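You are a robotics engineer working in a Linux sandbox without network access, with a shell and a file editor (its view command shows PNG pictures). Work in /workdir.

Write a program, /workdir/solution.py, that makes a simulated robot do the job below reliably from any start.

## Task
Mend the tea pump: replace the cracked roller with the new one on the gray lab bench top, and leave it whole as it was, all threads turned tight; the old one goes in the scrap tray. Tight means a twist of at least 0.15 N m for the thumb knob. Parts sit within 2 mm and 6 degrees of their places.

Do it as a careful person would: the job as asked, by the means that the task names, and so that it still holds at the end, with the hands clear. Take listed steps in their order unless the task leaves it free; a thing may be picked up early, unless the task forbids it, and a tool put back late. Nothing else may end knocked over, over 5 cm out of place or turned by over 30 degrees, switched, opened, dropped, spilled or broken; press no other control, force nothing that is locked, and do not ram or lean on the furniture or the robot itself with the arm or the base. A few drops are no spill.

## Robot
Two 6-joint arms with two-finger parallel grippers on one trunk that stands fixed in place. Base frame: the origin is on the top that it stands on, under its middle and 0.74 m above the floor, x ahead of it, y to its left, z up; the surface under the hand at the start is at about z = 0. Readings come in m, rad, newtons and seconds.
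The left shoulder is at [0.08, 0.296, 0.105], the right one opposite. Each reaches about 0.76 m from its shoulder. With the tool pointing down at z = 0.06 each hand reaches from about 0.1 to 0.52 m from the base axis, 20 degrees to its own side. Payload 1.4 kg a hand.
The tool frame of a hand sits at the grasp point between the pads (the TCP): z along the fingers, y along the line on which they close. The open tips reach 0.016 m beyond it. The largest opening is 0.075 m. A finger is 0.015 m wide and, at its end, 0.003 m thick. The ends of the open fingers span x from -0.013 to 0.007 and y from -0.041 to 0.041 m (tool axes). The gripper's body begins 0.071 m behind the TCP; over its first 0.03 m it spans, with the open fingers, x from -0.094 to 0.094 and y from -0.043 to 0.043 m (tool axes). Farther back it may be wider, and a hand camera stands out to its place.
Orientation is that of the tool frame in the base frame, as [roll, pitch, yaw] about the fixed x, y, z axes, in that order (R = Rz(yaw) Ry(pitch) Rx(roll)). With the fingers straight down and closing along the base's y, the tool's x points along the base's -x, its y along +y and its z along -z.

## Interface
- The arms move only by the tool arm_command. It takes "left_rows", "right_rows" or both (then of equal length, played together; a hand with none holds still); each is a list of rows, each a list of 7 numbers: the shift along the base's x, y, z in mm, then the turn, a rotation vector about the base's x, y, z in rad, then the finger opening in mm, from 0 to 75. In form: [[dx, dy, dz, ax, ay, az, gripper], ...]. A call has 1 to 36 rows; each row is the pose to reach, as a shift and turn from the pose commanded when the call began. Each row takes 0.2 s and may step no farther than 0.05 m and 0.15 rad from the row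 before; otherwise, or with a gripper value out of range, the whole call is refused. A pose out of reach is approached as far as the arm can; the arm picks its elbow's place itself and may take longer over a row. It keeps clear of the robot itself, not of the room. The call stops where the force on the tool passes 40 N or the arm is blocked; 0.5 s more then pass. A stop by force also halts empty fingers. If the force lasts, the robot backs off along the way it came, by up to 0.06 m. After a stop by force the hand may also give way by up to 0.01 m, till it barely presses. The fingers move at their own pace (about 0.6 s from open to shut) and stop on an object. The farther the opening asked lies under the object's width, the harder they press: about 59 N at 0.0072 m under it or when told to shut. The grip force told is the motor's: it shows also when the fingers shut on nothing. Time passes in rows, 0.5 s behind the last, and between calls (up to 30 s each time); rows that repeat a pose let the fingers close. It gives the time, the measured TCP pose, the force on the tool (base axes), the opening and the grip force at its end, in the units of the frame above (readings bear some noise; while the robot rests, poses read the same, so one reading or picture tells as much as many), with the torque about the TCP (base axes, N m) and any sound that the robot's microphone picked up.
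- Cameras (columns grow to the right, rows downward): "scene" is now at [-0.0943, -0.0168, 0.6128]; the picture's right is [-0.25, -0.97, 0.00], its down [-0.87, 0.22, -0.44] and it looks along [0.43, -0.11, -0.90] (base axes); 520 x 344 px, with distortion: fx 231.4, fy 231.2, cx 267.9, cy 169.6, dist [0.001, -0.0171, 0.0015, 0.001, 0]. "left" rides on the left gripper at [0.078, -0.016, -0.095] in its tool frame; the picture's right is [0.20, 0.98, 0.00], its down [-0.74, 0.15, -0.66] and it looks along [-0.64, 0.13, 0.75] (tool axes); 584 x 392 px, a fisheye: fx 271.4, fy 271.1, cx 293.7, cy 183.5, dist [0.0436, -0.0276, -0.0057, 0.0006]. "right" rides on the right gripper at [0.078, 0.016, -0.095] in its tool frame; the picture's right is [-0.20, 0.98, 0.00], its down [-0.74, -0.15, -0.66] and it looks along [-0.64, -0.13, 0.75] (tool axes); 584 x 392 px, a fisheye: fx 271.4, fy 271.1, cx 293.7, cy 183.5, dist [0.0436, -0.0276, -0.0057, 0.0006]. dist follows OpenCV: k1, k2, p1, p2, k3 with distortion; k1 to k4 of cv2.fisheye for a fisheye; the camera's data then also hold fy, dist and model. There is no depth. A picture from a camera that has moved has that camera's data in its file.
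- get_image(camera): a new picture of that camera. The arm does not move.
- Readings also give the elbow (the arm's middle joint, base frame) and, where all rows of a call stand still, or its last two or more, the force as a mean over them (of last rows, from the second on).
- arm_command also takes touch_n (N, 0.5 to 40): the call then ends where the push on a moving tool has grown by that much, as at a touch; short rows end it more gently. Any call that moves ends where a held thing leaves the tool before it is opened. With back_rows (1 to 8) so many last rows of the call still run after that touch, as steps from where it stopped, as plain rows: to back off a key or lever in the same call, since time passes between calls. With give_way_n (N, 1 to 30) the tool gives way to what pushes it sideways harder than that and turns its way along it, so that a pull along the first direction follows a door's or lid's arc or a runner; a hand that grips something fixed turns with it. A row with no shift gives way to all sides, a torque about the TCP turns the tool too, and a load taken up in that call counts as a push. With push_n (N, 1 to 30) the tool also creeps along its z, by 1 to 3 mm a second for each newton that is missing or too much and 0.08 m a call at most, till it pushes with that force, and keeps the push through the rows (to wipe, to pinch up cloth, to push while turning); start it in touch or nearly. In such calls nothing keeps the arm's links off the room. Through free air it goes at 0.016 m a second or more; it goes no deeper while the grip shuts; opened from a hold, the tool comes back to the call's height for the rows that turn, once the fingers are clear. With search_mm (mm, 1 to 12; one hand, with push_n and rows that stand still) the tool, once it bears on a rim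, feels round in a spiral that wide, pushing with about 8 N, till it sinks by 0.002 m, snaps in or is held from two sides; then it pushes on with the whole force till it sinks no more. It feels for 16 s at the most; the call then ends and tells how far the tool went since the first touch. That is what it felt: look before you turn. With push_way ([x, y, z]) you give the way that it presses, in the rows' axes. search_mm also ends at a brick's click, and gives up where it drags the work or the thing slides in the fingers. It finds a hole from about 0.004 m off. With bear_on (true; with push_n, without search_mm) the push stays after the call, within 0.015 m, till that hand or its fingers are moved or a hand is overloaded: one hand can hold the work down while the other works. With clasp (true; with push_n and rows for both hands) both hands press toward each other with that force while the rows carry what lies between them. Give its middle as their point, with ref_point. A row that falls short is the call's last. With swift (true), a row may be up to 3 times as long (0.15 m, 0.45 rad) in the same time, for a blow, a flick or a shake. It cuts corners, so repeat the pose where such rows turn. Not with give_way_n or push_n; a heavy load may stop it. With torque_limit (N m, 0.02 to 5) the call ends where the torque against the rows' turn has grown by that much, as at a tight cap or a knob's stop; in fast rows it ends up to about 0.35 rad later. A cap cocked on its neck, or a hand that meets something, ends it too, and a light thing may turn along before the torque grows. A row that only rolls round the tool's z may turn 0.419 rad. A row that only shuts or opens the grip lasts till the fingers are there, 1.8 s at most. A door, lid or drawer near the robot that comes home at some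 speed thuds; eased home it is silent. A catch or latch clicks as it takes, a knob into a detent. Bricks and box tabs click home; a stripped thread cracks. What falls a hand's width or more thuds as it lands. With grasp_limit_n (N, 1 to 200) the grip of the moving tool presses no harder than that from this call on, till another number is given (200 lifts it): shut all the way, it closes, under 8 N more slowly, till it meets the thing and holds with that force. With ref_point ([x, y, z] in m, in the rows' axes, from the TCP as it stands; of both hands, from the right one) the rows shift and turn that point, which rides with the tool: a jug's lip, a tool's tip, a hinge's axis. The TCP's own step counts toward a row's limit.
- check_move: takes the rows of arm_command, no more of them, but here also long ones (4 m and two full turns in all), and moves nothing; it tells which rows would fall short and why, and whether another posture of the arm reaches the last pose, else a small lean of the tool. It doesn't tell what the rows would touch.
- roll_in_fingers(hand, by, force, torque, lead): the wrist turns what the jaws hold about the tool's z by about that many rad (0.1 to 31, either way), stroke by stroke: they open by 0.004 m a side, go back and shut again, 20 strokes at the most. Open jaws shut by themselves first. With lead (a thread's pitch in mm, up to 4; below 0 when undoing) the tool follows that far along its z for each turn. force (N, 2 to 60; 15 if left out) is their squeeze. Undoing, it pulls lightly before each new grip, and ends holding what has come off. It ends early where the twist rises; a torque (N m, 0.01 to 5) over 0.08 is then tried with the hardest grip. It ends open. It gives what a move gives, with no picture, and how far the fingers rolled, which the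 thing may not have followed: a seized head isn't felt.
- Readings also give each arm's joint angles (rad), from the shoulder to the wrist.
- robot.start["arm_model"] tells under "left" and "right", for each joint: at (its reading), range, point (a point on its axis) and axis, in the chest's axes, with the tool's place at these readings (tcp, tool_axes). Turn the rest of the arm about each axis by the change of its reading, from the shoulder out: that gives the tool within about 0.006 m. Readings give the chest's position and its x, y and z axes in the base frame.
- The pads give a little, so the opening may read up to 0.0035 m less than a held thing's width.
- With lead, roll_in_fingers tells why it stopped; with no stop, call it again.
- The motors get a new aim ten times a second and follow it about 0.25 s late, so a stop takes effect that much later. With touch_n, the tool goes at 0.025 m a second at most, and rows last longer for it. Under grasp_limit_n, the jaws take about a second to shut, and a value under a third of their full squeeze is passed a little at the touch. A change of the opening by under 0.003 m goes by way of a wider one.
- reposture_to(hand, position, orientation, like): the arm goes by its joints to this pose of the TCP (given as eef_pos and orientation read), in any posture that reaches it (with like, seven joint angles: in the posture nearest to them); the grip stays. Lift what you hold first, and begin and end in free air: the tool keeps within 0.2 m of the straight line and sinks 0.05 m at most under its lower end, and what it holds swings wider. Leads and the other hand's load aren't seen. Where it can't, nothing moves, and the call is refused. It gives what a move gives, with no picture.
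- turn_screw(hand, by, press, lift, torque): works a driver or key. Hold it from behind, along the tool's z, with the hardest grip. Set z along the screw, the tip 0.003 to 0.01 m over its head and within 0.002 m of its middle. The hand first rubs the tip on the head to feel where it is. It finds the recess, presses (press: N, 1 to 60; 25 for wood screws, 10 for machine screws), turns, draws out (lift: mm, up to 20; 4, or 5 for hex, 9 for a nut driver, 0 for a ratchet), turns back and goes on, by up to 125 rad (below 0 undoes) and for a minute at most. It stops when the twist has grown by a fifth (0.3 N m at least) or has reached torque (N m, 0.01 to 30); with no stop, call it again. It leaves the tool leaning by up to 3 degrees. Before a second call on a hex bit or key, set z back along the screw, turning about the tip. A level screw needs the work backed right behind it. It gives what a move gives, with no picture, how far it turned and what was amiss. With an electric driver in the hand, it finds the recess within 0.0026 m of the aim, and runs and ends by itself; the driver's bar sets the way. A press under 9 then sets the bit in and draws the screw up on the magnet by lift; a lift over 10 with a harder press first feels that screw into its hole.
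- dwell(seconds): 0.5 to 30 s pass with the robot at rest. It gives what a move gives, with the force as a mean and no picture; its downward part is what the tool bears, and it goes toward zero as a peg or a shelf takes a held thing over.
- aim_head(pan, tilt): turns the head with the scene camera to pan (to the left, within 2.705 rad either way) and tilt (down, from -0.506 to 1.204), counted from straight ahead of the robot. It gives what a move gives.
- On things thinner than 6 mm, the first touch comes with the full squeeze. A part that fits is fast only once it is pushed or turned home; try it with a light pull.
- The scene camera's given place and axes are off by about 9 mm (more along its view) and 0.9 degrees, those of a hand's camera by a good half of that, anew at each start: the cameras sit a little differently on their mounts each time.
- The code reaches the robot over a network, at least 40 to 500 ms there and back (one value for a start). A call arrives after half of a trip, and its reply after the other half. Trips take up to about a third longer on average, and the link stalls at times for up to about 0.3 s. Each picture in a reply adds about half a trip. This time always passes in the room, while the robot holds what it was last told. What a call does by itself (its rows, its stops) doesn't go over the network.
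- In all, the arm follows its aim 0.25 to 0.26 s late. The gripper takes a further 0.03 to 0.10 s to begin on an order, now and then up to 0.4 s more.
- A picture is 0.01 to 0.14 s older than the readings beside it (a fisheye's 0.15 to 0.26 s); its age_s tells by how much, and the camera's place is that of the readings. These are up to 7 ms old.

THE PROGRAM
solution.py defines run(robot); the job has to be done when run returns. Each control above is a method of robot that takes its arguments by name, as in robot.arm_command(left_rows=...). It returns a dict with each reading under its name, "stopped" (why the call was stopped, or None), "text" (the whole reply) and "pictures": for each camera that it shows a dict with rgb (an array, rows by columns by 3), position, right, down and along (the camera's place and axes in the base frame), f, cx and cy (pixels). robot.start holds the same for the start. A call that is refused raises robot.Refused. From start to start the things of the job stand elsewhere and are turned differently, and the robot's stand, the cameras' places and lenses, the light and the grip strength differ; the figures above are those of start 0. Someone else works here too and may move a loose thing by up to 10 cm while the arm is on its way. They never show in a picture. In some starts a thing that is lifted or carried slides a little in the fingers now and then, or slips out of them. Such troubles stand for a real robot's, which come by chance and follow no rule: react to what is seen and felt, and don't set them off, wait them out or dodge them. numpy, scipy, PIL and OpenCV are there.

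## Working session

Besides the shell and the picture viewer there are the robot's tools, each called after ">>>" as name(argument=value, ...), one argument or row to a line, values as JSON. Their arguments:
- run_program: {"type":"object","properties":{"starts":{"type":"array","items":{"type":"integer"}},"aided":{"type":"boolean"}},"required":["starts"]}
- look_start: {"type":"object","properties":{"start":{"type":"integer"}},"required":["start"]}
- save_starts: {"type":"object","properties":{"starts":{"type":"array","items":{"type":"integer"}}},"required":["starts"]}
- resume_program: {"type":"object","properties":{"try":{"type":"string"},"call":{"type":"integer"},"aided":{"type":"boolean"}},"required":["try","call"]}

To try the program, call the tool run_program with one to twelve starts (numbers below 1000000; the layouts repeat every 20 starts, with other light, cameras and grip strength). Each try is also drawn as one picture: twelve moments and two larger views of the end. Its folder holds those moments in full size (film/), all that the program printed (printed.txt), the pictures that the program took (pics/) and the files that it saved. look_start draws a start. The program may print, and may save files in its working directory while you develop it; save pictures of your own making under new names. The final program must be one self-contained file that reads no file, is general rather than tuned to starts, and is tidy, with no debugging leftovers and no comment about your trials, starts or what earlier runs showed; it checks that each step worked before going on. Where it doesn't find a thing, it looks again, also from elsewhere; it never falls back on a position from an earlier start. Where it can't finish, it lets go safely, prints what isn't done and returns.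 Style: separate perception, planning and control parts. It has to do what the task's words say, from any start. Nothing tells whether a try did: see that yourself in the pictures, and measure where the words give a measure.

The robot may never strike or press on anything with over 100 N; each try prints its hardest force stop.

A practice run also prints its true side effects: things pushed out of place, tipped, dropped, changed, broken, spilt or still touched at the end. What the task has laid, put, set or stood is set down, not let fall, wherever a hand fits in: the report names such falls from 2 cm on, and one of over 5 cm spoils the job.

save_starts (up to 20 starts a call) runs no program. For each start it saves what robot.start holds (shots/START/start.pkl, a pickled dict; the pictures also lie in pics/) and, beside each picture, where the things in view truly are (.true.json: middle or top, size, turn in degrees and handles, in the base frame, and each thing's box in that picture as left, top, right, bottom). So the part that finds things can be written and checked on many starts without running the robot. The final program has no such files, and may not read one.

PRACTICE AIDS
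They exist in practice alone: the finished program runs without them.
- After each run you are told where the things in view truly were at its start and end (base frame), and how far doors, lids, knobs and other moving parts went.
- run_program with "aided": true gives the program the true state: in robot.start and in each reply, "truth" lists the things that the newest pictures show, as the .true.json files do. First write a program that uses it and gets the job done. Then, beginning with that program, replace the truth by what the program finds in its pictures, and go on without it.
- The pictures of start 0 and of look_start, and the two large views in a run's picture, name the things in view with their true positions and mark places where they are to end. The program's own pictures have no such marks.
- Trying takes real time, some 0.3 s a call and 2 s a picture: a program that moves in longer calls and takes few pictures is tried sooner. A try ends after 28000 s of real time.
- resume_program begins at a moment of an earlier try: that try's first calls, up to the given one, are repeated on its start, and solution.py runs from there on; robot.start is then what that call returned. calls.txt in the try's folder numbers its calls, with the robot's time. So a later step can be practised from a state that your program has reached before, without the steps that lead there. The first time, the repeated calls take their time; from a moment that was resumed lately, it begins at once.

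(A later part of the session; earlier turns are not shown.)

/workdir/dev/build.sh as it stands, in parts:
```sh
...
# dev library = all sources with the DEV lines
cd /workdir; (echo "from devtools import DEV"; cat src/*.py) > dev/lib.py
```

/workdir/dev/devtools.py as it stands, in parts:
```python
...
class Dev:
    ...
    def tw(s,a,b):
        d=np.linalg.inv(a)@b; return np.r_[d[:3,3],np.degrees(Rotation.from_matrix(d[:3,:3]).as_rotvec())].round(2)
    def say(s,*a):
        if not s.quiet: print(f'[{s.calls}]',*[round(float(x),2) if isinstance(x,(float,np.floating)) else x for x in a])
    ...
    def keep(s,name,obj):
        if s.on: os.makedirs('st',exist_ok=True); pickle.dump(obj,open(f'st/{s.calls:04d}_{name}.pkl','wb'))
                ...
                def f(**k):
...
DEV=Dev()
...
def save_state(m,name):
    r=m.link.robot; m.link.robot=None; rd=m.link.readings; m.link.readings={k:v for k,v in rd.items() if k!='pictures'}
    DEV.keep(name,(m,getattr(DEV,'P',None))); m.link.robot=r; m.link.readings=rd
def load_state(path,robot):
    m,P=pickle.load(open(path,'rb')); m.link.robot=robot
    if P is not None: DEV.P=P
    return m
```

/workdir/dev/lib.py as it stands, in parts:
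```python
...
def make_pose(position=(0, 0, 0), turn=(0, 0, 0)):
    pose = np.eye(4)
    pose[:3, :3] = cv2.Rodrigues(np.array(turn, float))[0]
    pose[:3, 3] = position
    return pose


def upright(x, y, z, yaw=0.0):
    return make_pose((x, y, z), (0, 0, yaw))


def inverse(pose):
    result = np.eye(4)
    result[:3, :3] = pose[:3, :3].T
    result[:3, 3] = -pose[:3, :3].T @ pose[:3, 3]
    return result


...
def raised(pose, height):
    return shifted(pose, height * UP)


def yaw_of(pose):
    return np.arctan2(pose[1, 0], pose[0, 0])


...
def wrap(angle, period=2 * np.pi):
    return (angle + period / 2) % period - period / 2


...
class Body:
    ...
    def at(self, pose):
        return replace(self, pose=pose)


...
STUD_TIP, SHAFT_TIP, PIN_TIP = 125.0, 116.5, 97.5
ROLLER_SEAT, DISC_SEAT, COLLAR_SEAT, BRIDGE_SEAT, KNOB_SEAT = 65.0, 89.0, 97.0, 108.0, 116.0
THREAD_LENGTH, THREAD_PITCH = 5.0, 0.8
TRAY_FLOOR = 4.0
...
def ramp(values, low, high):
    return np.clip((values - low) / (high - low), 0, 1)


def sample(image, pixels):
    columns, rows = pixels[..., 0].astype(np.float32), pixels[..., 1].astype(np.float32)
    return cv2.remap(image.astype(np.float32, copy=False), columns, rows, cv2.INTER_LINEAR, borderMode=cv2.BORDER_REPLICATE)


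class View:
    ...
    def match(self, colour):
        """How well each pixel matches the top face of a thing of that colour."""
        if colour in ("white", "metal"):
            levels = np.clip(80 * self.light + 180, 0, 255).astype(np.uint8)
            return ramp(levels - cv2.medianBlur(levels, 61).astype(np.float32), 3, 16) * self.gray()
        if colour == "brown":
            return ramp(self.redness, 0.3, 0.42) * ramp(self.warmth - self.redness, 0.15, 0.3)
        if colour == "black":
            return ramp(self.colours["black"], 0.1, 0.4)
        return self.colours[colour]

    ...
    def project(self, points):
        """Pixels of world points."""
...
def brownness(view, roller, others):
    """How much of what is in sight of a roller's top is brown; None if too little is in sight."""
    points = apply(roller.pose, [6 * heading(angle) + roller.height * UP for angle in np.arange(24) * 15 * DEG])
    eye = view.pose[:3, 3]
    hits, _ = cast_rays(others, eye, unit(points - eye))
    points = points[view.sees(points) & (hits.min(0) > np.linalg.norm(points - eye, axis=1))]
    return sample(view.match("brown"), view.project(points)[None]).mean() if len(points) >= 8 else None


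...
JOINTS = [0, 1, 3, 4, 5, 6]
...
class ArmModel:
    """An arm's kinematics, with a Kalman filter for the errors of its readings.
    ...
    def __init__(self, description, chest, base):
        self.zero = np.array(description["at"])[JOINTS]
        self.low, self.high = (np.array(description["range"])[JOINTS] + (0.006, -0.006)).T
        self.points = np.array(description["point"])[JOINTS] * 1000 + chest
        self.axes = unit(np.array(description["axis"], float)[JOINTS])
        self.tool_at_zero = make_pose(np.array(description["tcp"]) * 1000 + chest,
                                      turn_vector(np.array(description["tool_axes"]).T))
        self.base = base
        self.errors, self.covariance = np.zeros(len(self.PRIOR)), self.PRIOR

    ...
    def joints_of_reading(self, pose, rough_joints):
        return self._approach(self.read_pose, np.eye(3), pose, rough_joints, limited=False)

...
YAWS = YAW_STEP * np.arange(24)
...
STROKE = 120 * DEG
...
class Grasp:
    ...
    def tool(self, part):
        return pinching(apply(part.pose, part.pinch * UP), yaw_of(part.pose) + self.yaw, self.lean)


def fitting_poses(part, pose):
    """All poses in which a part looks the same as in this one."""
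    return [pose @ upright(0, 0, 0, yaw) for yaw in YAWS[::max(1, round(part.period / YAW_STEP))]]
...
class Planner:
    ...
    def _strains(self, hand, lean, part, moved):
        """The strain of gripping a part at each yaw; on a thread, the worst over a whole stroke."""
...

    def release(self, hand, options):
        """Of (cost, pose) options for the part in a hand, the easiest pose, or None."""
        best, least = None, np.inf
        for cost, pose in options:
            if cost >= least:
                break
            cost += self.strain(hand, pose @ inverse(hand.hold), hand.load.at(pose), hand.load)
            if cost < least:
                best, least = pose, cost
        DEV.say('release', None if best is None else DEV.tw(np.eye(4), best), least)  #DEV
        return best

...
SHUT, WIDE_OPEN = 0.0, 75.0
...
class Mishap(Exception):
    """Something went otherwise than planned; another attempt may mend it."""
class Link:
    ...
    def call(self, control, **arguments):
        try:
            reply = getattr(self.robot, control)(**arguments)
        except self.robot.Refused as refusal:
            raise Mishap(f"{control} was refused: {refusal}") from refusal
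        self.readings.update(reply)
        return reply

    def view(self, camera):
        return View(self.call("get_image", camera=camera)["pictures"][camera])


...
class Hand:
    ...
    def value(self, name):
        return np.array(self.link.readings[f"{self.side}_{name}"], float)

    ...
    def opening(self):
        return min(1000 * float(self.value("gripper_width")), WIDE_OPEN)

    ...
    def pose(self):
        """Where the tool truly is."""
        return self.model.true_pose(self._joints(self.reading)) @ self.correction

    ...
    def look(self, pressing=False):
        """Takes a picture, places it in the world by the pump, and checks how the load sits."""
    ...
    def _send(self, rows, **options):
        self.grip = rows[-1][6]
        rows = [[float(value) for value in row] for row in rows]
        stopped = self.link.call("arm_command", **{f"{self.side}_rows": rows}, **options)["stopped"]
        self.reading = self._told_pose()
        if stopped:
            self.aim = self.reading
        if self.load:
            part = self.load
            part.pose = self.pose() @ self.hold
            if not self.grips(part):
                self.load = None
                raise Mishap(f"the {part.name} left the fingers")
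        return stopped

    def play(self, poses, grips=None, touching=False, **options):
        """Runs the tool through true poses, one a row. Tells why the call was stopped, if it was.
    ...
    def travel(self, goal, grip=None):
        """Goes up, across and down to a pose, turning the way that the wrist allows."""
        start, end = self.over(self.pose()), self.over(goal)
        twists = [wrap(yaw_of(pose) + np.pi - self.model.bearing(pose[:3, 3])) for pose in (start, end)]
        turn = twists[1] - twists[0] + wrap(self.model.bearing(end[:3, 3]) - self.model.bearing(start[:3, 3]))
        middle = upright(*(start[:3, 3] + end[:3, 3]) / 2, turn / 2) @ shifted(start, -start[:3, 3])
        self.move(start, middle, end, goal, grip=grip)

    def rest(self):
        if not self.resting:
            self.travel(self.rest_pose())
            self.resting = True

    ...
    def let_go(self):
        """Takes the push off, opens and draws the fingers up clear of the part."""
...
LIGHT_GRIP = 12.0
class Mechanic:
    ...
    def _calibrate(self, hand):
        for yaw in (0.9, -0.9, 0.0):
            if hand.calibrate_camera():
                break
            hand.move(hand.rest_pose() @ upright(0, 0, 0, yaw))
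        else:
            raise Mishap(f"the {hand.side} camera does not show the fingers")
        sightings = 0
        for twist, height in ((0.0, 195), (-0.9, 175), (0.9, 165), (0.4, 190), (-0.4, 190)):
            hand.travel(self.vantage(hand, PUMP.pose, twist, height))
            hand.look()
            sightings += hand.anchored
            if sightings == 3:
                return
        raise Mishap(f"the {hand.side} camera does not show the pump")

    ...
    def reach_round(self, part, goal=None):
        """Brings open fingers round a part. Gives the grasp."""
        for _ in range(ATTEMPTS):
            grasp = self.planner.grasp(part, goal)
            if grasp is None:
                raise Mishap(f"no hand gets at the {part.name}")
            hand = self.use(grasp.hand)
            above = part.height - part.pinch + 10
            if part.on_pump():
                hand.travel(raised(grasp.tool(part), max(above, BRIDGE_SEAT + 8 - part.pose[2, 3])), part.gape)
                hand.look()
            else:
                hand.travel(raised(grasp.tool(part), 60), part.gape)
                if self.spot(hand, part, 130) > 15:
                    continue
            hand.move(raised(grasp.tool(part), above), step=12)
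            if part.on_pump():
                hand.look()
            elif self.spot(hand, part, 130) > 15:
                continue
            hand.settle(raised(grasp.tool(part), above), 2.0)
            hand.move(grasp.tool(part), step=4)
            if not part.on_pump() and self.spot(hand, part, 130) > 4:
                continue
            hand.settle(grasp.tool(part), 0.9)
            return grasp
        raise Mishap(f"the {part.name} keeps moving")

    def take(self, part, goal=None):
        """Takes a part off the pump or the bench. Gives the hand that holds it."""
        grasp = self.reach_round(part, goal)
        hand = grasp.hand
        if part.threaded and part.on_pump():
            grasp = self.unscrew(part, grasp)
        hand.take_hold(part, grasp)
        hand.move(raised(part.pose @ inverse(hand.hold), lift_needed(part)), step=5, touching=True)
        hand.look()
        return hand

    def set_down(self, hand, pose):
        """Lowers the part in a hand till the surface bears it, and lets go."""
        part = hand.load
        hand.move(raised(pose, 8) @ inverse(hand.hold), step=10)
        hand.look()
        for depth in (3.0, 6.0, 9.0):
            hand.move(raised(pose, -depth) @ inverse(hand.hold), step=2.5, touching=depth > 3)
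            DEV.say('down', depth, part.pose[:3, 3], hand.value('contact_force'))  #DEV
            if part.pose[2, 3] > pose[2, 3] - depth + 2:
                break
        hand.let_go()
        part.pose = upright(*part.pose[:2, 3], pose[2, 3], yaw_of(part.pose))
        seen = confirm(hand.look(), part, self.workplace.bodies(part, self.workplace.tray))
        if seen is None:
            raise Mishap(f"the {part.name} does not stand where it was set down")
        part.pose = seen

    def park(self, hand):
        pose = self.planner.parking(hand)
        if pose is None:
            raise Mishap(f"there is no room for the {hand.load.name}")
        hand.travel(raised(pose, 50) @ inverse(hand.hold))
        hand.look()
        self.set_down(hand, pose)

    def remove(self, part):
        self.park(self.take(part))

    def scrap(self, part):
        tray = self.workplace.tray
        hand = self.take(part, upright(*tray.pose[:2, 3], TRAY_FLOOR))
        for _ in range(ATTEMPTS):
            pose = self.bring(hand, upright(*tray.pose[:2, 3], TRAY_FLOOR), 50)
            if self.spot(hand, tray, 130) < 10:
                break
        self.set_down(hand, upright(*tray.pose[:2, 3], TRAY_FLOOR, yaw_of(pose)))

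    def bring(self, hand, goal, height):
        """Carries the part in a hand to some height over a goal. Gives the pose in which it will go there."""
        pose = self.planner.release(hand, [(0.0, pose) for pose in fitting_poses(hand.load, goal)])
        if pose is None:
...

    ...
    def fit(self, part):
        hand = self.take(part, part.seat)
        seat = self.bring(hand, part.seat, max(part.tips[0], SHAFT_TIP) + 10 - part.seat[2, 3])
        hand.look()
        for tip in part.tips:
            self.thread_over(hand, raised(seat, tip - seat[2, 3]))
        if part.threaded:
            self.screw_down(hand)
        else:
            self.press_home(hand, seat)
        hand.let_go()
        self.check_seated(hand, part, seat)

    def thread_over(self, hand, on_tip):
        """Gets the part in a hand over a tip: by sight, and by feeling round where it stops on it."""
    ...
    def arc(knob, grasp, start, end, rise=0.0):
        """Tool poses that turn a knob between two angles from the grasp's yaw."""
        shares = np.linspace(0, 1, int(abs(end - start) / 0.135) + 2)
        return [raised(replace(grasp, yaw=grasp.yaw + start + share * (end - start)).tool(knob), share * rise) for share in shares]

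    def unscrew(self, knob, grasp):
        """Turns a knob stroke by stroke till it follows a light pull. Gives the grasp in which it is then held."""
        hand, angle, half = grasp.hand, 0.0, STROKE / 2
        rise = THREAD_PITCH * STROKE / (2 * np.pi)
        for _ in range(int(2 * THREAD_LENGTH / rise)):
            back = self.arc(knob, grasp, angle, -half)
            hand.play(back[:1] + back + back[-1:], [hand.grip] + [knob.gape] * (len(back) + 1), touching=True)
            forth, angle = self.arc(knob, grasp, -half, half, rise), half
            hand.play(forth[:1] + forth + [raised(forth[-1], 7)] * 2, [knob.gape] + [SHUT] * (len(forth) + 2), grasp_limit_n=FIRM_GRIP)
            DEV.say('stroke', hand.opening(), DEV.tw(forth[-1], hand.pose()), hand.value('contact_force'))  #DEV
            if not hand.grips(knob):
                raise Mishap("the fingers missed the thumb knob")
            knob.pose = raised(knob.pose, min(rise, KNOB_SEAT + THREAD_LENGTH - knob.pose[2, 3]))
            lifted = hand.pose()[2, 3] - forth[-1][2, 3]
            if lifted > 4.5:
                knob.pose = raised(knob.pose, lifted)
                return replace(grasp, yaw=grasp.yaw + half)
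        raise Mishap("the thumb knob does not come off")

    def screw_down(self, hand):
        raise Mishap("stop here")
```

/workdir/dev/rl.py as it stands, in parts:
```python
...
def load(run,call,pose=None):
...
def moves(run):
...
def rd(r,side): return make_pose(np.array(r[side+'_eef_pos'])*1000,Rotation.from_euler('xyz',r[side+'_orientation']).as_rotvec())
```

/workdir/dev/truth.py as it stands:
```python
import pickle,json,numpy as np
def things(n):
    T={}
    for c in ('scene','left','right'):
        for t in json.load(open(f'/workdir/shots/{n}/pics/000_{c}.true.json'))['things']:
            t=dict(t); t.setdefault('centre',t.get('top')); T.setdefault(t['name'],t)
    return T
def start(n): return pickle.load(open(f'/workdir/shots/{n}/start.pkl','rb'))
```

```bash
cd /workdir && grep -v "stroke" runs/008_start0/printed.txt | cut -c1-170 | head -120
```

```text
[0] ===== survey 0.0
[1] pump 0.85
[5] fingers left 1.0 [-2.15 -0.78 -1.91  0.46 -0.31 -0.25]
[7] look left 234 283 innov [-18.14  -3.28   2.81  -1.17  -0.13   6.72] at [-45.68  66.96 195.12]
[9] look left 229 269 innov [-2.46 -0.3   3.46 -0.68 -0.5  -0.03] at [-41.08  68.79 170.02]
[11] look left 199 270 innov [ 0.11  0.35 -0.93  0.53  1.12  0.18] at [-43.38  74.32 165.25]
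[13]    TEXT arm_command left hand out of reach, approached as far as the arm can: row 9 (row 9: joint 4 at its end (1 is at the shoulder); short by 0.009 m and 0.0 rad)
[14] fingers right 0.94 [ 4.2  -4.46  2.48  0.19 -0.11 -0.1 ]
[16] look right 171 187 innov [  3.1  -11.54  -0.43   2.    -0.29  -3.19] at [  3.39  -8.94 196.12]
[18] look right 214 223 innov [ 1.77  0.49 -0.24 -0.06 -0.2  -0.34] at [ -0.54   0.45 174.93]
[20] look right 188 190 innov [-0.12 -0.53  0.84 -0.12 -0.36  0.16] at [  0.61   0.23 162.7 ]
[23] cpu 4.48
[23] ===== remove0 44.9
[23] plan thumb knob ('right', 45, 8) 1.67
[25] look right 122 140 innov [ 0.05 -0.5   0.17  0.05  0.04  0.04] at [ -2.53  52.93 156.83]
[27] look right 114 129 innov [ 0.02 -0.14 -0.13  0.03  0.03  0.02] at [ -0.28  54.87 152.63]
[27] settled [0.88 0.04 0.55]
[31] settled [-0.62  0.1  -0.56]
[70] took thumb knob 22.5 [-2.88 -0.    0.49]
[72] look right 64 64 innov [-0.27  0.53  0.57 -0.04 -0.22 -0.08] at [  0.64  50.11 149.01]
[72]    hold 33 35 [ 0.41 -0.78 -0.21 -0.06  0.03 -0.17] [ -0.26  53.79 129.66   0.21   0.5   -0.55] TRUE [  0.  53. 137.] 25.0 1
[72] release [-112.   32.    0.    0.    0.  -30.] 2.08
[74] look right 184 239 innov [-0.18  0.69 -0.04  0.2  -0.15 -0.02] at [-112.75   28.82   73.88]
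[74]    hold 37 37 [ 0.46 -0.74 -0.18 -0.02  0.06 -0.23] [-111.33   32.51   54.58    0.74   -0.43  -30.13] TRUE [-111.   32.   63.] -5.0 1
[76] look right 54 124 innov [-0.1   0.35 -0.02 -0.11 -0.05  0.04] at [-113.3    27.19   27.77]
[76]    hold 36 37 [ 0.38 -0.8  -0.11  0.08  0.05 -0.13] [-112.19   30.52    8.47   -0.33   -0.14  -30.  ] TRUE [-112.   30.   16.] -5.0 1
[77] down 3.0 [-112.36   31.94   -0.71] [ 0.4 -1.1  3.7]
[81] look right 107 160 innov [ 0.05 -0.6   1.02  0.09  0.07  0.01] at [-113.45   27.79   40.34]
[81] confirm thumb knob 68 68 [-111.64   31.53   -0.79   -0.01    0.01  -29.96] TRUE [-112.   32.    7.] -4.0 0
[81] cpu 6.08
[81] ===== remove1 266.0
[81] plan thumb knob ('right', 15, 0) 0.41
[83] look right 257 262 innov [ 0.14  0.71  0.17 -0.13  0.13 -0.11] at [ -0.51 -53.6  156.33]
[85] look right 249 261 innov [-0.25  0.37 -0.13 -0.08  0.08 -0.08] at [ -0.43 -56.57 151.25]
[85] settled [-0.48 -0.59 -0.25]
[86] settled [ 0.09 -0.3  -0.77]
[125] took thumb knob 22.5 [-0.67 -0.    0.16]
[127] look right 214 261 innov [-0.04 -0.42 -0.16  0.01  0.    0.14] at [ -0.16 -56.47 148.21]
[127]    hold 39 39 [-0.14 -0.85 -0.31 -0.08  0.04 -0.01] [ -0.22 -56.58 129.23   0.23   0.33  -0.73] TRUE [  0. -56. 136.] 6.0 0
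[127] release [-112.   96.    0.    0.    0.    0.] 2.46
[128]    TEXT arm_command right hand out of reach, approached as far as the arm can: row 12 (row 12: the arm would meet the other arm; short by 0.031 m and 0.0 rad)
[129] look right 145 176 innov [-0.4  -0.12  0.5  -0.01  0.11  0.01] at [-112.26   95.31  102.03]
[129]    hold 39 39 [-0.07 -0.7  -0.48 -0.17  0.06 -0.02] [-112.08   95.3    82.89   -0.06   -0.15    0.36] TRUE [-112.   95.   90.] 7.0 0
[130]    TEXT arm_command right hand out of reach, approached as far as the arm can: row 1 (row 1: the arm would meet the other arm; short by 0.009 m and 0.0 rad)
[131] look right 146 176 innov [-0.25 -0.08  0.39 -0.01  0.09 -0.01] at [-112.29   95.28  101.96]
[131]    hold 38 39 [-0.09 -0.69 -0.46 -0.23  0.07 -0.01] [-112.14   95.27   82.83   -0.14   -0.15    0.39] TRUE [-112.   95.   90.] 7.0 0
[132]    TEXT arm_command right hand out of reach, approached as far as the arm can: row 2 (row 2: the arm would meet the other arm; short by 0.005 m and 0.0 rad)
[133] down 3.0 [-112.34   94.94   82.58] [ 0.6 -0.1  0.5]
[134]    TEXT arm_command right hand out of reach, approached as far as the arm can: row 2 (row 2: joint 4 at its end (1 is at the shoulder); short by 0.005 m and 0.0 rad
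[135]    TEXT arm_command heard: thud
[137] look right 158 197 innov [-0.13 -0.15 -0.25 -0.01  0.08 -0.04] at [-112.34   94.02  178.49]
[137] confirm thumb knob 68 68 [-111.99   94.29   -0.41    0.01   -0.      0.72] TRUE [-112.   94.    7.] 7.0 0
[137] cpu 5.28
[137] ===== remove2 480.1
[137] plan bridge ('right', 90, 0) 0.79
[139] look right 168 178 innov [-0.28  0.57  0.13 -0.13 -0.07 -0.09] at [ -1.18   1.07 141.44]
[141] look right 178 183 innov [-0.38  0.56  0.13 -0.04 -0.11 -0.07] at [ -0.32  -0.85 139.4 ]
[141] settled [-0.28 -0.78  1.9 ]
[142] settled [-0.23 -0.33 -1.14]
[143] took bridge 31.6 [-0.14 -0.   -2.54]
[145] look right 166 177 innov [-0.32 -0.35  0.34  0.01 -0.09 -0.01] at [  0.78   0.57 139.63]
[145]    hold 90 102 [ 0.05 -0.31 -0.14  0.46 -0.06  0.33] [  0.8    0.37 125.53   0.37   0.05   0.22] TRUE [  1.   1. 130.] -90.0 0
[145] release [ 128. -160.    0.   -0.   -0.  -90.] 3.58
[147] look right 30 32 innov [ 0.23 -0.33  0.06  0.03 -0.01 -0.06] at [ 128.27 -161.37   66.71]
[147]    hold 81 102 [ 0.14  0.03 -0.08  0.22 -0.04 -0.12] [ 128.21 -161.54   52.67   -0.68    0.39  -90.22] TRUE [ 128. -161.   56.] -180.0 1
[149] look right 18 22 innov [ 0.07 -0.04  0.02 -0.    0.   -0.  ] at [ 127.61 -159.83   23.84]
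[149]    hold 87 102 [ 0.11 -0.06 -0.11  0.46 -0.04 -0.  ] [ 127.69 -159.9     9.76    0.44   -0.28  -89.93] TRUE [ 127. -161.   13.] -180.0 1
[150] down 3.0 [ 129.51 -160.56    2.53] [ 2.  -0.1  3.5]
[154] look right 23 24 innov [ 0.2  -0.41  0.03  0.03 -0.02 -0.04] at [ 129.79 -158.84   33.27]
[154] confirm bridge 118 139 [ 128.98 -160.41    0.65    0.15   -0.15  -89.67] TRUE [ 129. -160.    4.] -180.0 0
[154] cpu 1.55
[154] ===== remove3 508.9
[154] plan shaft collar ('right', 0, 0) 0.22
[156] look right 232 244 innov [-0.3  -0.1   0.06  0.03 -0.06  0.02] at [ -1.14   0.17 135.63]
[158] look right 226 243 innov [ 0.46  0.51 -0.02 -0.07  0.04 -0.1 ] at [ -0.47   0.1  128.54]
[158] settled [-0.42  0.14 -0.46]
[160] settled [ 0.35 -0.49 -0.1 ]
[161] took shaft collar 20.9 [ 0.45  0.   -0.21]
[162]    TEXT arm_command heard: pop
[163] look right 229 240 innov [ 0.14  0.45  0.08 -0.05 -0.09 -0.09] at [  1.38   0.4  138.59]
[163]    hold 25 32 [ 0.06 -0.04 -0.02 -0.02 -0.18  0.  ] [  0.99   0.44 121.28   0.22  -0.18   0.  ] TRUE [  1.   1. 127.] -90.0 0
[163] release [-176.   32.    0.    0.    0.   90.] 2.99
[165] look right 144 183 innov [-0.14  0.23 -0.12 -0.01 -0.21  0.03] at [-174.9    32.09   69.08]
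[165]    hold 29 36 [ 0.14 -0.1  -0.17  0.   -0.06  0.01] [-174.73   31.84   51.61    0.01   -0.38   89.49] TRUE [-174.   32.   58.] -1.0 0
[167] look right 93 129 innov [-0.42  0.43 -0.11 -0.02 -0.07 -0.02] at [-175.02   32.58   25.7 ]
[167]    hold 30 36 [ 0.13 -0.06 -0.13  0.01 -0.09  0.01] [-174.91   32.19    8.27   -0.21    0.01   90.06] TRUE [-174.   32.   14.] 0.0 0
[168] down 3.0 [-176.1    32.81   -0.84] [ 0.5 -0.3  2.7]
[172] look right 106 148 innov [-0.4   0.38 -0.12 -0.06 -0.09 -0.  ] at [-176.62   32.89   37.27]
[172] confirm shaft collar 58 65 [-175.72   33.02   -0.55    0.01   -0.02   90.26] TRUE [-175.   33.    5.] 0.0 0
[172] cpu 2.52
[172] ===== remove4 541.3
[172] plan rotor disc ('right', 90, 0) 0.16
[174] look right 187 195 innov [-0.07  0.1   0.1  -0.02 -0.01 -0.02] at [ -2.16  -1.33 135.54]
[176] look right 171 185 innov [-0.16  0.26  0.09 -0.03 -0.05 -0.02] at [  0.17   1.66 120.08]
[176] settled [0.17 1.72 1.58]
[177] settled [-0.47  0.3  -0.37]
[178] took rotor disc 52.2 [ 0.18 -0.   -0.87]
[180] look right 164 176 innov [-0.15 -0.11  0.11  0.   -0.03 -0.03] at [  0.4    1.29 134.97]
[180]    hold 109 111 [ 0.2  -1.15 -0.66 -0.71 -0.02 -0.05] [  0.52  -0.09 118.39  -0.86   0.25  -0.03] TRUE [  0.   0. 122.] -90.0 0
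[180] release [-144.  -32.    0.    0.    0.  -30.] 3.94
[182] look right 132 155 innov [-0.13 -0.32 -0.3  -0.01 -0.13 -0.04] at [-141.8   -32.01   68.43]
[182]    hold 119 120 [ 0.25 -0.99 -0.67 -0.42  0.02  0.01] [-142.12  -32.92   51.81    0.42    0.17  -30.04] TRUE [-142.  -33.   56.] -120.0 1
[184] look right 98 123 innov [ 0.06 -0.34 -0.11  0.01 -0.04 -0.05] at [-143.11  -31.76   25.47]
[184]    hold 117 120 [ 0.22 -0.96 -0.77 -0.42 -0.03 -0.07] [-143.36  -32.76    8.77    0.01   -0.29  -30.04] TRUE [-144.  -33.   13.] -120.0 1
[185] down 3.0 [-144.86  -31.52   -0.23] [-0.1 -0.2  3.7]
[189] look right 97 127 innov [-0.2   0.03  0.24 -0.13 -0.05 -0.05] at [-145.3   -30.85   34.9 ]
[189] confirm rotor disc 133 147 [-144.67  -30.92   -1.43   -0.04    0.05  -30.07] TRUE [-145.  -31.    4.] -120.0 0
[189] cpu 2.39
[189] ===== cracked 570.0
[191] look right 238 254 innov [-0.25  0.6  -0.06 -0.03 -0.07 -0.07] at [ -0.94   1.78 162.11]
[191] brown [np.float32(0.017362906), np.float32(0.0), np.float32(0.0)]
[193] look right 220 233 innov [ 0.4  -0.32  0.17  0.01  0.02  0.08] at [  1.45  -0.63 158.73]
[193] brown [np.float32(0.012397848), np.float32(0.0), np.float32(0.0)]
[195] look right 252 258 innov [ 0.17  0.4  -0.12 -0.04 -0.01 -0.1 ] at [ -0.9    1.02 160.78]
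[195] brown [np.float32(0.01720405), np.float32(0.0), np.float32(0.0)]
MISHAP no roller looks cracked
```

View /workdir/runs/008_start0/ov/0191.jpg

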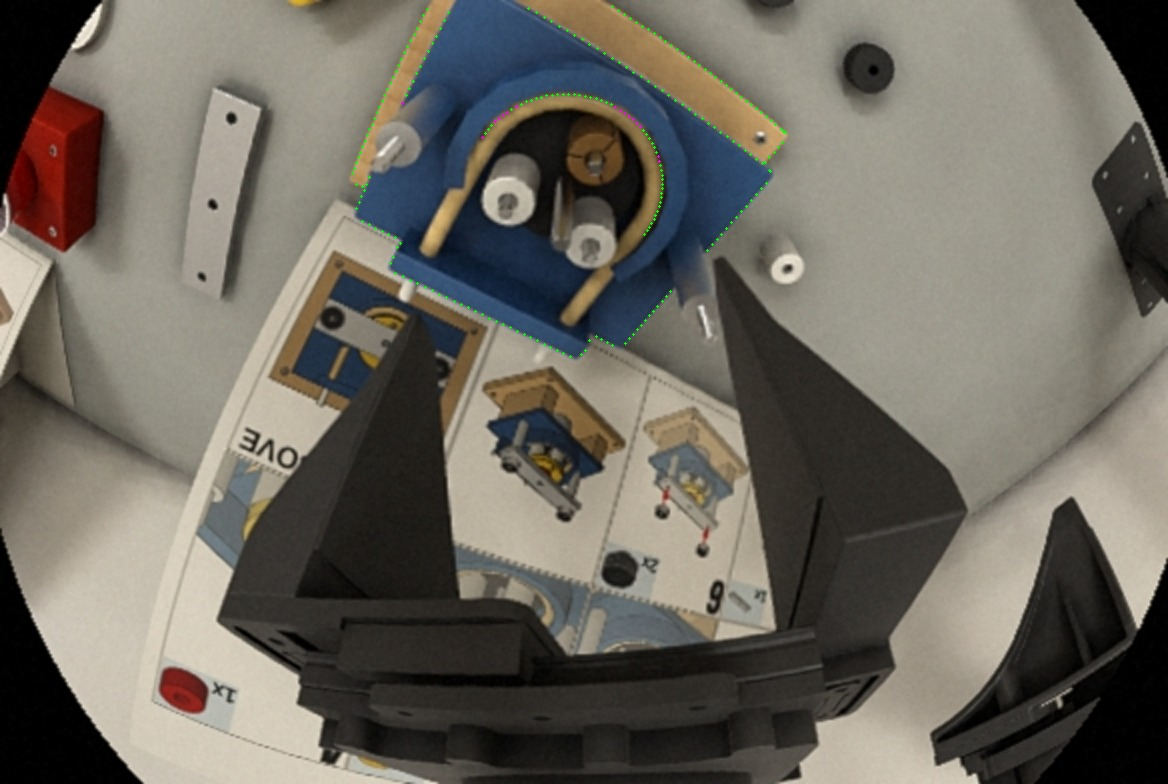

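```bash
cd /workdir/dev && cat > t1.py <<'E'
from rl import *
M=moves('008_start0')
for c in (3,4,13,128,130,132):
    n,k,r=M[c]; print(c,n,{a:(len(b) if isinstance(b,list) else b) for a,b in k.items()}, r['left_eef_pos'],r['left_orientation'],r['left_joint angles'],r['right_eef_pos'],r['right_orientation'],r['right_joint angles'])
print(np.array(M[13][1]['left_rows']).round(2))
print(M[13][2]['text'])
print(M[13][2].keys())
v=load('008_start0',191)
for p in [(297,70),(287,78),(306,80),(254,92),(295,113),(340,20),(270,50)]:
    print(p, v.rgb[p[1],p[0]], v.redness[p[1],p[0]].round(2), v.warmth[p[1],p[0]].round(2), v.light[p[1],p[0]].round(2))
E
python3 t1.py
```

```text
3 arm_command {'left_rows': 9} [0.2509, 0.3017, 0.1855] [3.14, 0.049, 3.139] [-0.007, -0.157, 0.0, 1.721, 1.529, 1.571, -0.009] [0.3976, -0.2968, 0.1182] [3.14, -0.037, 3.138] [0.007, 0.464, 0.0, 1.285, 1.429, 1.569, 0.01]
4 arm_command {'right_rows': 9} [0.2509, 0.3018, 0.1854] [3.14, 0.049, 3.139] [-0.007, -0.157, 0.0, 1.721, 1.529, 1.571, -0.009] [0.2519, -0.3011, 0.184] [3.138, 0.047, 3.14] [-0.007, -0.154, 0.0, 1.723, 1.525, 1.567, -0.003]
13 arm_command {'left_rows': 17} [0.2412, 0.1998, 0.1816] [-3.103, -0.003, -3.07] [0.382, -0.093, 0.0, 1.689, 1.531, 1.534, 0.454] [0.2516, -0.3011, 0.1838] [3.138, 0.045, 3.138] [-0.007, -0.154, 0.0, 1.724, 1.525, 1.567, -0.003]
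128 arm_command {'right_rows': 15} [0.2404, 0.2001, 0.1815] [-3.101, -0.007, -3.072] [0.38, -0.096, 0.0, 1.693, 1.532, 1.532, 0.452] [0.1682, 0.0181, 0.104] [3.107, 0.002, -1.894] [1.229, 0.417, 0.0, 1.401, 1.321, 1.536, -0.021]
130 arm_command {'right_rows': 11} [0.2404, 0.2001, 0.1815] [-3.101, -0.007, -3.072] [0.38, -0.096, 0.0, 1.693, 1.532, 1.532, 0.452] [0.1682, 0.018, 0.104] [3.107, 0.002, -1.894] [1.229, 0.417, 0.0, 1.401, 1.321, 1.536, -0.021]
132 arm_command {'right_rows': 36} [0.2404, 0.2001, 0.1815] [-3.101, -0.007, -3.072] [0.38, -0.096, 0.0, 1.693, 1.532, 1.532, 0.452] [0.1682, 0.0179, 0.1039] [3.107, 0.002, -1.894] [1.229, 0.417, 0.0, 1.401, 1.321, 1.536, -0.021]
[[  0.     0.    -0.     0.     0.    -0.    75.  ]
 [ -0.06  25.7    1.61  -0.    -0.     0.01  75.  ]
 [ -0.13  51.37   3.23  -0.    -0.     0.03  75.  ]
 [ -0.19  77.03   4.84  -0.    -0.     0.04  75.  ]
 [ -0.24 102.66   6.46  -0.    -0.     0.05  75.  ]
 [ -0.27 128.27   8.08  -0.    -0.     0.07  75.  ]
 [ -0.29 153.84   9.71  -0.    -0.     0.08  75.  ]
 [ -0.29 179.39  11.3    0.    -0.     0.09  75.  ]
 [ -0.25 204.92  12.89   0.01  -0.     0.11  75.  ]
 [ -0.15 230.42  14.45   0.01  -0.02   0.12  75.  ]
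 [  0.   255.92  15.99   0.01  -0.04   0.13  75.  ]
 [  0.2  281.43  17.52   0.02  -0.06   0.15  75.  ]
 [  0.45 306.98  19.05   0.04  -0.07   0.16  75.  ]
 [  0.45 306.98  19.05   0.04  -0.07   0.16  75.  ]
 [  0.45 306.98  19.05   0.04  -0.07   0.16  75.  ]
 [  0.45 306.98  19.05   0.04  -0.07   0.16  75.  ]
 [  0.45 306.98  19.05   0.04  -0.07   0.16  75.  ]]
time_s: 25.0
left_eef_pos: [0.2412, 0.1998, 0.1816]
left_orientation: [-3.103, -0.003, -3.07]
left_contact_force: [1.3, -0.1, 0.6]
left_wrist_torque: [0.01, -0.05, -0.01]
left_gripper_width: 0.075
left_finger_force: 0.1
left_joint angles: [0.382, -0.093, 0.0, 1.689, 1.531, 1.534, 0.454]
left_elbow: [0.056, 0.3019, 0.3682]
left hand out of reach, approached as far as the arm can: row 9 (row 9: joint 4 at its end (1 is at the shoulder); short by 0.009 m and 0.0 rad)
right_eef_pos: [0.2516, -0.3011, 0.1838]
right_orientation: [3.138, 0.045, 3.138]
right_contact_force: [0.8, 0.1, 1.0]
right_wrist_torque: [0.01, -0.02, 0.03]
right_gripper_width: 0.075
right_finger_force: 0.1
right_joint angles: [-0.007, -0.154, 0.0, 1.724, 1.525, 1.567, -0.003]
right_elbow: [0.0401, -0.2999, 0.3661]
left joints allow a turn about the tool's z of: [1.745, -0.524]
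chest position: [0.0001, 0.0, 0.105]
chest axes: [[1.0, 0.0, 0.0], [0.0, 1.0, 0.0], [0.0, 0.0, 1.0]]
head pan, tilt: [-0.25, 1.114]
dict_keys(['stopped', 'text', 'time_s', 'left_eef_pos', 'left_orientation', 'left_contact_force', 'left_wrist_torque', 'left_gripper_width', 'left_finger_force', 'left_joint angles', 'left_elbow', 'left hand out of reach, approached as far as the arm can', 'right_eef_pos', 'right_orientation', 'right_contact_force', 'right_wrist_torque', 'right_gripper_width', 'right_finger_force', 'right_joint angles', 'right_elbow', "left joints allow a turn about the tool's z of", 'chest position', 'chest axes', 'head pan, tilt', 'truth', 'pictures'])
(297, 70) [100.  70.  36.] 0.29 0.79 -0.79
(287, 78) [68. 44. 17.] 0.3 0.82 -1.02
(306, 80) [99. 68. 33.] 0.3 0.82 -0.8
(254, 92) [195. 187. 170.] 0.01 0.01 0.19
(295, 113) [177. 170. 157.] 0.01 0.0 0.05
(340, 20) [110. 105.  96.] 0.0 0.01 -0.33
(270, 50) [155. 131.  87.] 0.13 0.42 -0.22
```

View /workdir/runs/008_start0/film.png

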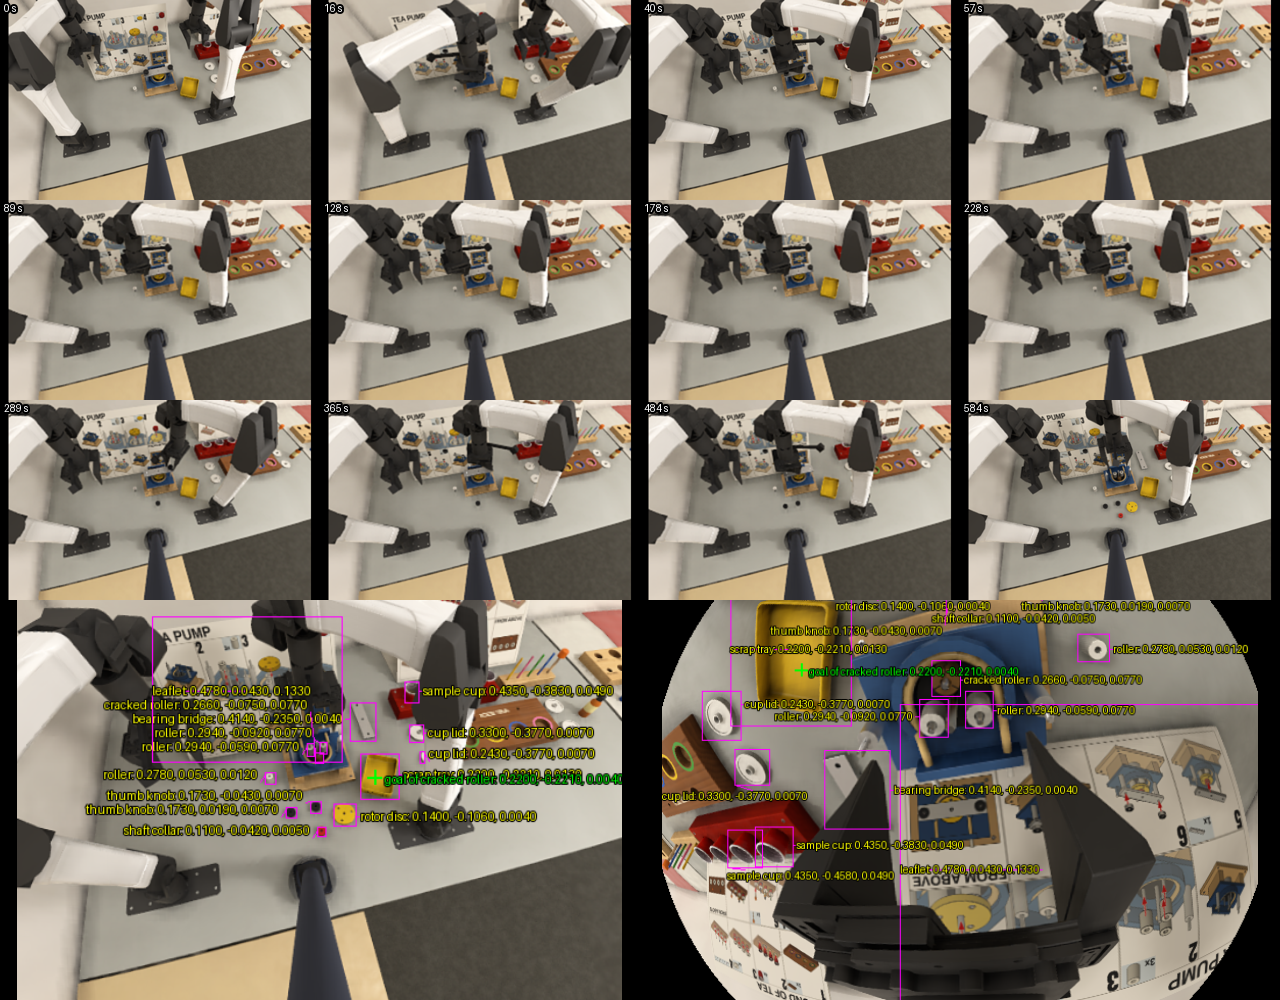

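```bash
cd /workdir/dev && cat > t1.py <<'E'
from rl import *
from truth import *
s=start(0); print(s['arm_model']['left']['range'], s['arm_model']['left']['at'])
M=moves('008_start0')
for side in ('left','right'):
    model=ArmModel(s['arm_model'][side],np.array(s['chest position'])*1000,np.eye(4))
    cmd=rd(s,side)
    for c in sorted(M):
        n,k,r=M[c]
        if side+'_rows' not in k: continue
        rows=k[side+'_rows']
        if c==13: rows=rows[:9]
        row=rows[-1]; R=make_pose(turn=row[3:6]); p=cmd[:3,3]+row[:3]; cmd=R@cmd; cmd[:3,3]=p
        j=np.array(r[side+'_joint angles'])[JOINTS]
        if c<32 or 70<c<87: print(c,side,(model.joints_of_reading(cmd,j)-model.joints_of_reading(rd(r,side),j)).round(3)*100,j[3], (model.joints_of_reading(rd(r,side),j)-j).round(3)*100)
E
python3 t1.py
```

```text
[[-2.58309, 3.01942], [-1.53589, 2.05949], [0.0, 0.0], [0.03491, 3.05433], [-1.53589, 1.53589], [0.03491, 3.10669], [-2.05949, 2.05949]] [0.20892, 0.45256, 0.0, 1.25262, 1.46398, 1.57062, 0.20909]
3 left [ 0.6 -0.1  0.4  0.  -0.1  0.9] 1.529 [ 0.1 -0.1 -0.   0.1  0.1  0. ]
6 left [ 0.3  1.5 -1.9  0.6  0.1 -0.7] 1.527 [ 0.1 -0.1 -0.1  0.   0.   0.1]
8 left [ 0.4  0.1 -0.5  0.3  0.7 -0.3] 1.531 [-0.  -0.1  0.1 -0.  -0.1  0.1]
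10 left [-0.2  0.4 -1.8  1.5 -0.4  0.6] 1.529 [ 0.  -0.  -0.1  0.1 -0.  -0.1]
13 left [-3.6 -1.   0.2  1.3 -0.2 -3.3] 1.531 [ 0.1 -0.1  0.2  0.   0.1  0.1]
4 right [ 0.8 -0.5  0.   0.5  0.4  0.6] 1.525 [-0.1  0.   0.1 -0.  -0.  -0.3]
15 right [-0.1  0.3 -0.4  0.2  0.1 -0.6] 1.532 [ 0.1  0.1  0.   0.  -0.  -0. ]
17 right [-0.2 -0.1  0.2  0.  -0.6  0. ] 1.531 [-0.1  0.  -0.   0.  -0.   0. ]
19 right [ 0.4  0.1 -0.8  0.6  0.4 -0.5] 1.531 [ 0.2  0.   0.1 -0.1  0.1  0. ]
22 right [-0.5 -0.7 -0.   0.7  0.  -0.1] 1.529 [-0.1  0.  -0.   0.1 -0.  -0.1]
24 right [ 0.3  0.5  0.6 -0.7  0.3 -0.1] 1.4 [-0.1 -0.1  0.1 -0.1 -0.2 -0.1]
26 right [ 0.5  0.6  0.6 -0.4  0.3  0.2] 1.379 [-0.1  0.   0.  -0.1 -0.  -0. ]
28 right [ 0.5  0.1  0.6 -0.4  0.3  0.3] 1.307 [ 0.1  0.2 -0.1  0.1 -0.1 -0.1]
29 right [ 0.5 -0.3  0.4 -0.3  0.4  0.5] 1.307 [-0.1  0.2 -0.1  0.2 -0.1 -0.1]
30 right [ 0.1 -0.1 -0.2  0.1  0.1  0.4] 1.306 [ 0.2 -0.   0.1 -0.  -0.  -0. ]
31 right [-0.1  0.1 -0.7  0.5 -0.1  0.4] 1.307 [ 0.1 -0.1  0.1 -0.1 -0.  -0.1]
71 right [ 0.  -0.4 -0.4  0.1  0.4 -0.3] 1.421 [-0.  -0.2  0.2 -0.2 -0.1 -0. ]
73 right [ 0.3  0.8  0.1 -0.   0.5 -0.1] 0.988 [ 0.1  0.1 -0.3  0.2  0.   0.1]
75 right [ 0.2  1.  -0.2 -0.3 -0.1 -0.4] 0.82 [-0.   0.1  0.1 -0.   0.   0.1]
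77 right [-0.2  0.8  1.1 -2.  -0.4 -0.5] 0.782 [ 0.1  0.1 -0.2  0.2  0.  -0. ]
78 right [ 0.   0.8  0.2 -0.6 -0.1 -0.4] 0.784 [-0.   0.1 -0.2  0.1  0.   0.1]
79 right [ 0.1  0.8  0.1 -0.6 -0.1 -0.3] 0.784 [ 0.   0.1 -0.2  0.   0.  -0.1]
80 right [-0.  -0.1 -1.2  1.  -0.2 -0.5] 0.881 [-0.1  0.2 -0.1  0.1  0.1  0. ]
82 right [-0.4  0.4 -0.1 -0.  -0.2 -0. ] 1.463 [ 0.   0.1  0.1 -0.1  0.   0.1]
84 right [-0.2  0.6 -0.3 -0.2 -0.2  0.2] 1.45 [-0.  -0.3  0.3 -0.1 -0.1  0. ]
86 right [-0.1 -0.2  0.2 -0.7 -0.1 -0.1] 1.384 [ 0.  -0.2  0.2 -0.2 -0.1  0.1]
```

```bash
cd /workdir && python3 - <<'E'
import re
def sub(f,a,b):
    s=open(f).read(); assert s.count(a)==1,(f,a,s.count(a)); open(f,'w').write(s.replace(a,b))
sub('src/40_kinematics.py','(0.006, -0.006)','(0.03, -0.03)')
sub('src/30_perception.py','''return ramp(self.redness, 0.3, 0.42) * ramp(self.warmth - self.redness, 0.15, 0.3)''','''return ramp(self.redness, 0.12, 0.22) * (1 - self.colours["yellow"]) * (1 - self.colours["red"])''')
sub('src/35_finding.py','sample(view.match("brown"), view.project(points)[None])','sample(view.match("wood"), view.project(points)[None])')
sub('src/60_hand.py','''        stopped = self.link.call("arm_command", **{f"{self.side}_rows": rows}, **options)["stopped"]
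''','''        reply = self.link.call("arm_command", **{f"{self.side}_rows": rows}, **options)
        stopped = reply["stopped"] or ("out of reach" if "out of reach" in reply["text"] else None)
''')
sub('src/70_job.py','''                break
        hand.let_go()
        part.pose = upright''','''                break
        if part.pose[2, 3] > pose[2, 3] + 6:
            raise Mishap(f"something is in the way under the {part.name}")
        hand.let_go()
        part.pose = upright''')
sub('src/70_job.py','''        hand = self.take(part, part.seat)
        seat = self.bring(hand, part.seat, max(part.tips[0], SHAFT_TIP) + 10 - part.seat[2, 3])
        hand.look()
        for tip in part.tips:
            self.thread_over(hand, raised(seat, tip - seat[2, 3]))
        if part.threaded:
            self.screw_down(hand)
''','''        grasp = self.take(part, part.seat)
        hand, height = grasp.hand, max(part.tips[0], SHAFT_TIP) + 10 - part.seat[2, 3]
        if part.threaded:
            grasp = self.planner.stroke(part, grasp)
            seat = part.seat @ upright(0, 0, 0, yaw_of(grasp.turned(STROKE / 2).tool(part.at(part.seat)) @ hand.hold))
            hand.travel(raised(seat, height) @ inverse(hand.hold))
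        else:
            seat = self.bring(hand, part.seat, height)
        hand.look()
        for tip in part.tips:
            self.thread_over(hand, raised(seat, tip - seat[2, 3]))
        if part.threaded:
            self.screw_down(part, grasp)
''')
sub('src/70_job.py','''        hand.look()
        return hand

''','''        hand.look()
        return grasp

''')
sub('src/70_job.py','Gives the hand that holds it.','Gives the grasp.')
sub('src/70_job.py','self.park(self.take(part))','self.park(self.take(part).hand)')
sub('src/70_job.py','hand = self.take(part, upright(*tray.pose[:2, 3], TRAY_FLOOR))','hand = self.take(part, upright(*tray.pose[:2, 3], TRAY_FLOOR)).hand')
sub('src/70_job.py','replace(grasp, yaw=grasp.yaw + start + share * (end - start))','grasp.turned(start + share * (end - start))')
sub('src/70_job.py','replace(grasp, yaw=grasp.yaw + half)','grasp.turned(half)')
sub('src/50_planning.py','''yaw_of(part.pose) + self.yaw, self.lean)
''','''yaw_of(part.pose) + self.yaw, self.lean)

    def turned(self, angle):
        return replace(self, yaw=self.yaw + angle)
''')
sub('src/50_planning.py','''    def release(self''','''    def stroke(self, knob, grasp):
        """The grasp, turned to the middle of the easiest stroke at the knob's seat."""
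        return replace(grasp, yaw=YAWS[self._strains(grasp.hand, grasp.lean, knob.at(knob.seat), knob).argmin()])

    def release(self''')
sub('src/70_job.py','''    def screw_down(self, hand):
        raise Mishap("stop here")
''','''    def screw_down(self, knob, grasp):
        hand, half = grasp.hand, STROKE / 2
        sink = THREAD_PITCH * STROKE / (2 * np.pi)
        knob.pose = raised(knob.seat, THREAD_LENGTH)
        hand.load = None
        tight = 0
        for count in range(int(2 * THREAD_LENGTH / sink)):
            forth = [raised(pose, -3) for pose in self.arc(knob, grasp, half, -half, -sink)]
            hand.play(forth[:1] + forth + forth[-1:] * 2, [hand.grip] + [SHUT] * (len(forth) + 2), touching=count == 0, grasp_limit_n=LIGHT_GRIP)
            DEV.say('stroke', count, hand.opening(), DEV.tw(forth[-1], hand.pose()), hand.value('contact_force'), hand.value('wrist_torque'), hand.value('finger_force'))  #DEV
            knob.pose = raised(knob.pose, max(-sink, KNOB_SEAT - knob.pose[2, 3]))
            tight += abs(hand.value('wrist_torque')[2]) > 0.16
            if count == 15: save_state(self, 'run15'); DEV.keep('grasp', (grasp.yaw, grasp.lean))
            if tight == 2 or count > 26:
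                break
            back = self.arc(knob, grasp, -half, half)
            hand.play(back[:1] + back + back[-1:], [hand.grip] + [knob.gape] * (len(back) + 1), touching=True)
        hand.load = knob
''')
E
sed -i 's/from devtools import DEV"/from devtools import DEV, save_state"/' dev/build.sh; bash dev/build.sh; cp solution.py dev/driver_full.py; ls runs/008_start0/st
cat > solution.py <<'E'
import sys; sys.path.insert(0,'/workdir/dev')
from lib import *
from devtools import save_state, load_state
import time
def run(robot):
    robot=DEV.wrap(robot); m=load_state('/workdir/runs/008_start0/st/0189_remove4.pkl',robot); w=m.workplace; DEV.calls=189
    for h in m.hands: h.model.low=h.model.low+0.024; h.model.high=h.model.high-0.024
    m.hands[0].resting=False; m.hands[0].aim=m.hands[0].reading; m.hands[0].rest()
    def step(name,f,*a):
        t=time.process_time(); DEV.say('=====',name,m.link.readings['time_s']); r=f(*a); save_state(m,name); DEV.say('cpu',time.process_time()-t); return r
    try:
        c=step('cracked',m.cracked_roller); w.new_roller.seat=c.seat
        step('scrap',m.scrap,c)
        for i,p in enumerate([w.new_roller,w.disc,w.collar,w.bridge,*w.knobs]): step(f'fit{i}',m.fit,p)
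    except Mishap as e:
        print('MISHAP',e); save_state(m,'end')
E
```

```text
0023_survey.pkl
0081_remove0.pkl
0137_remove1.pkl
0154_remove2.pkl
0172_remove3.pkl
0189_remove4.pkl
0195_end.pkl
```

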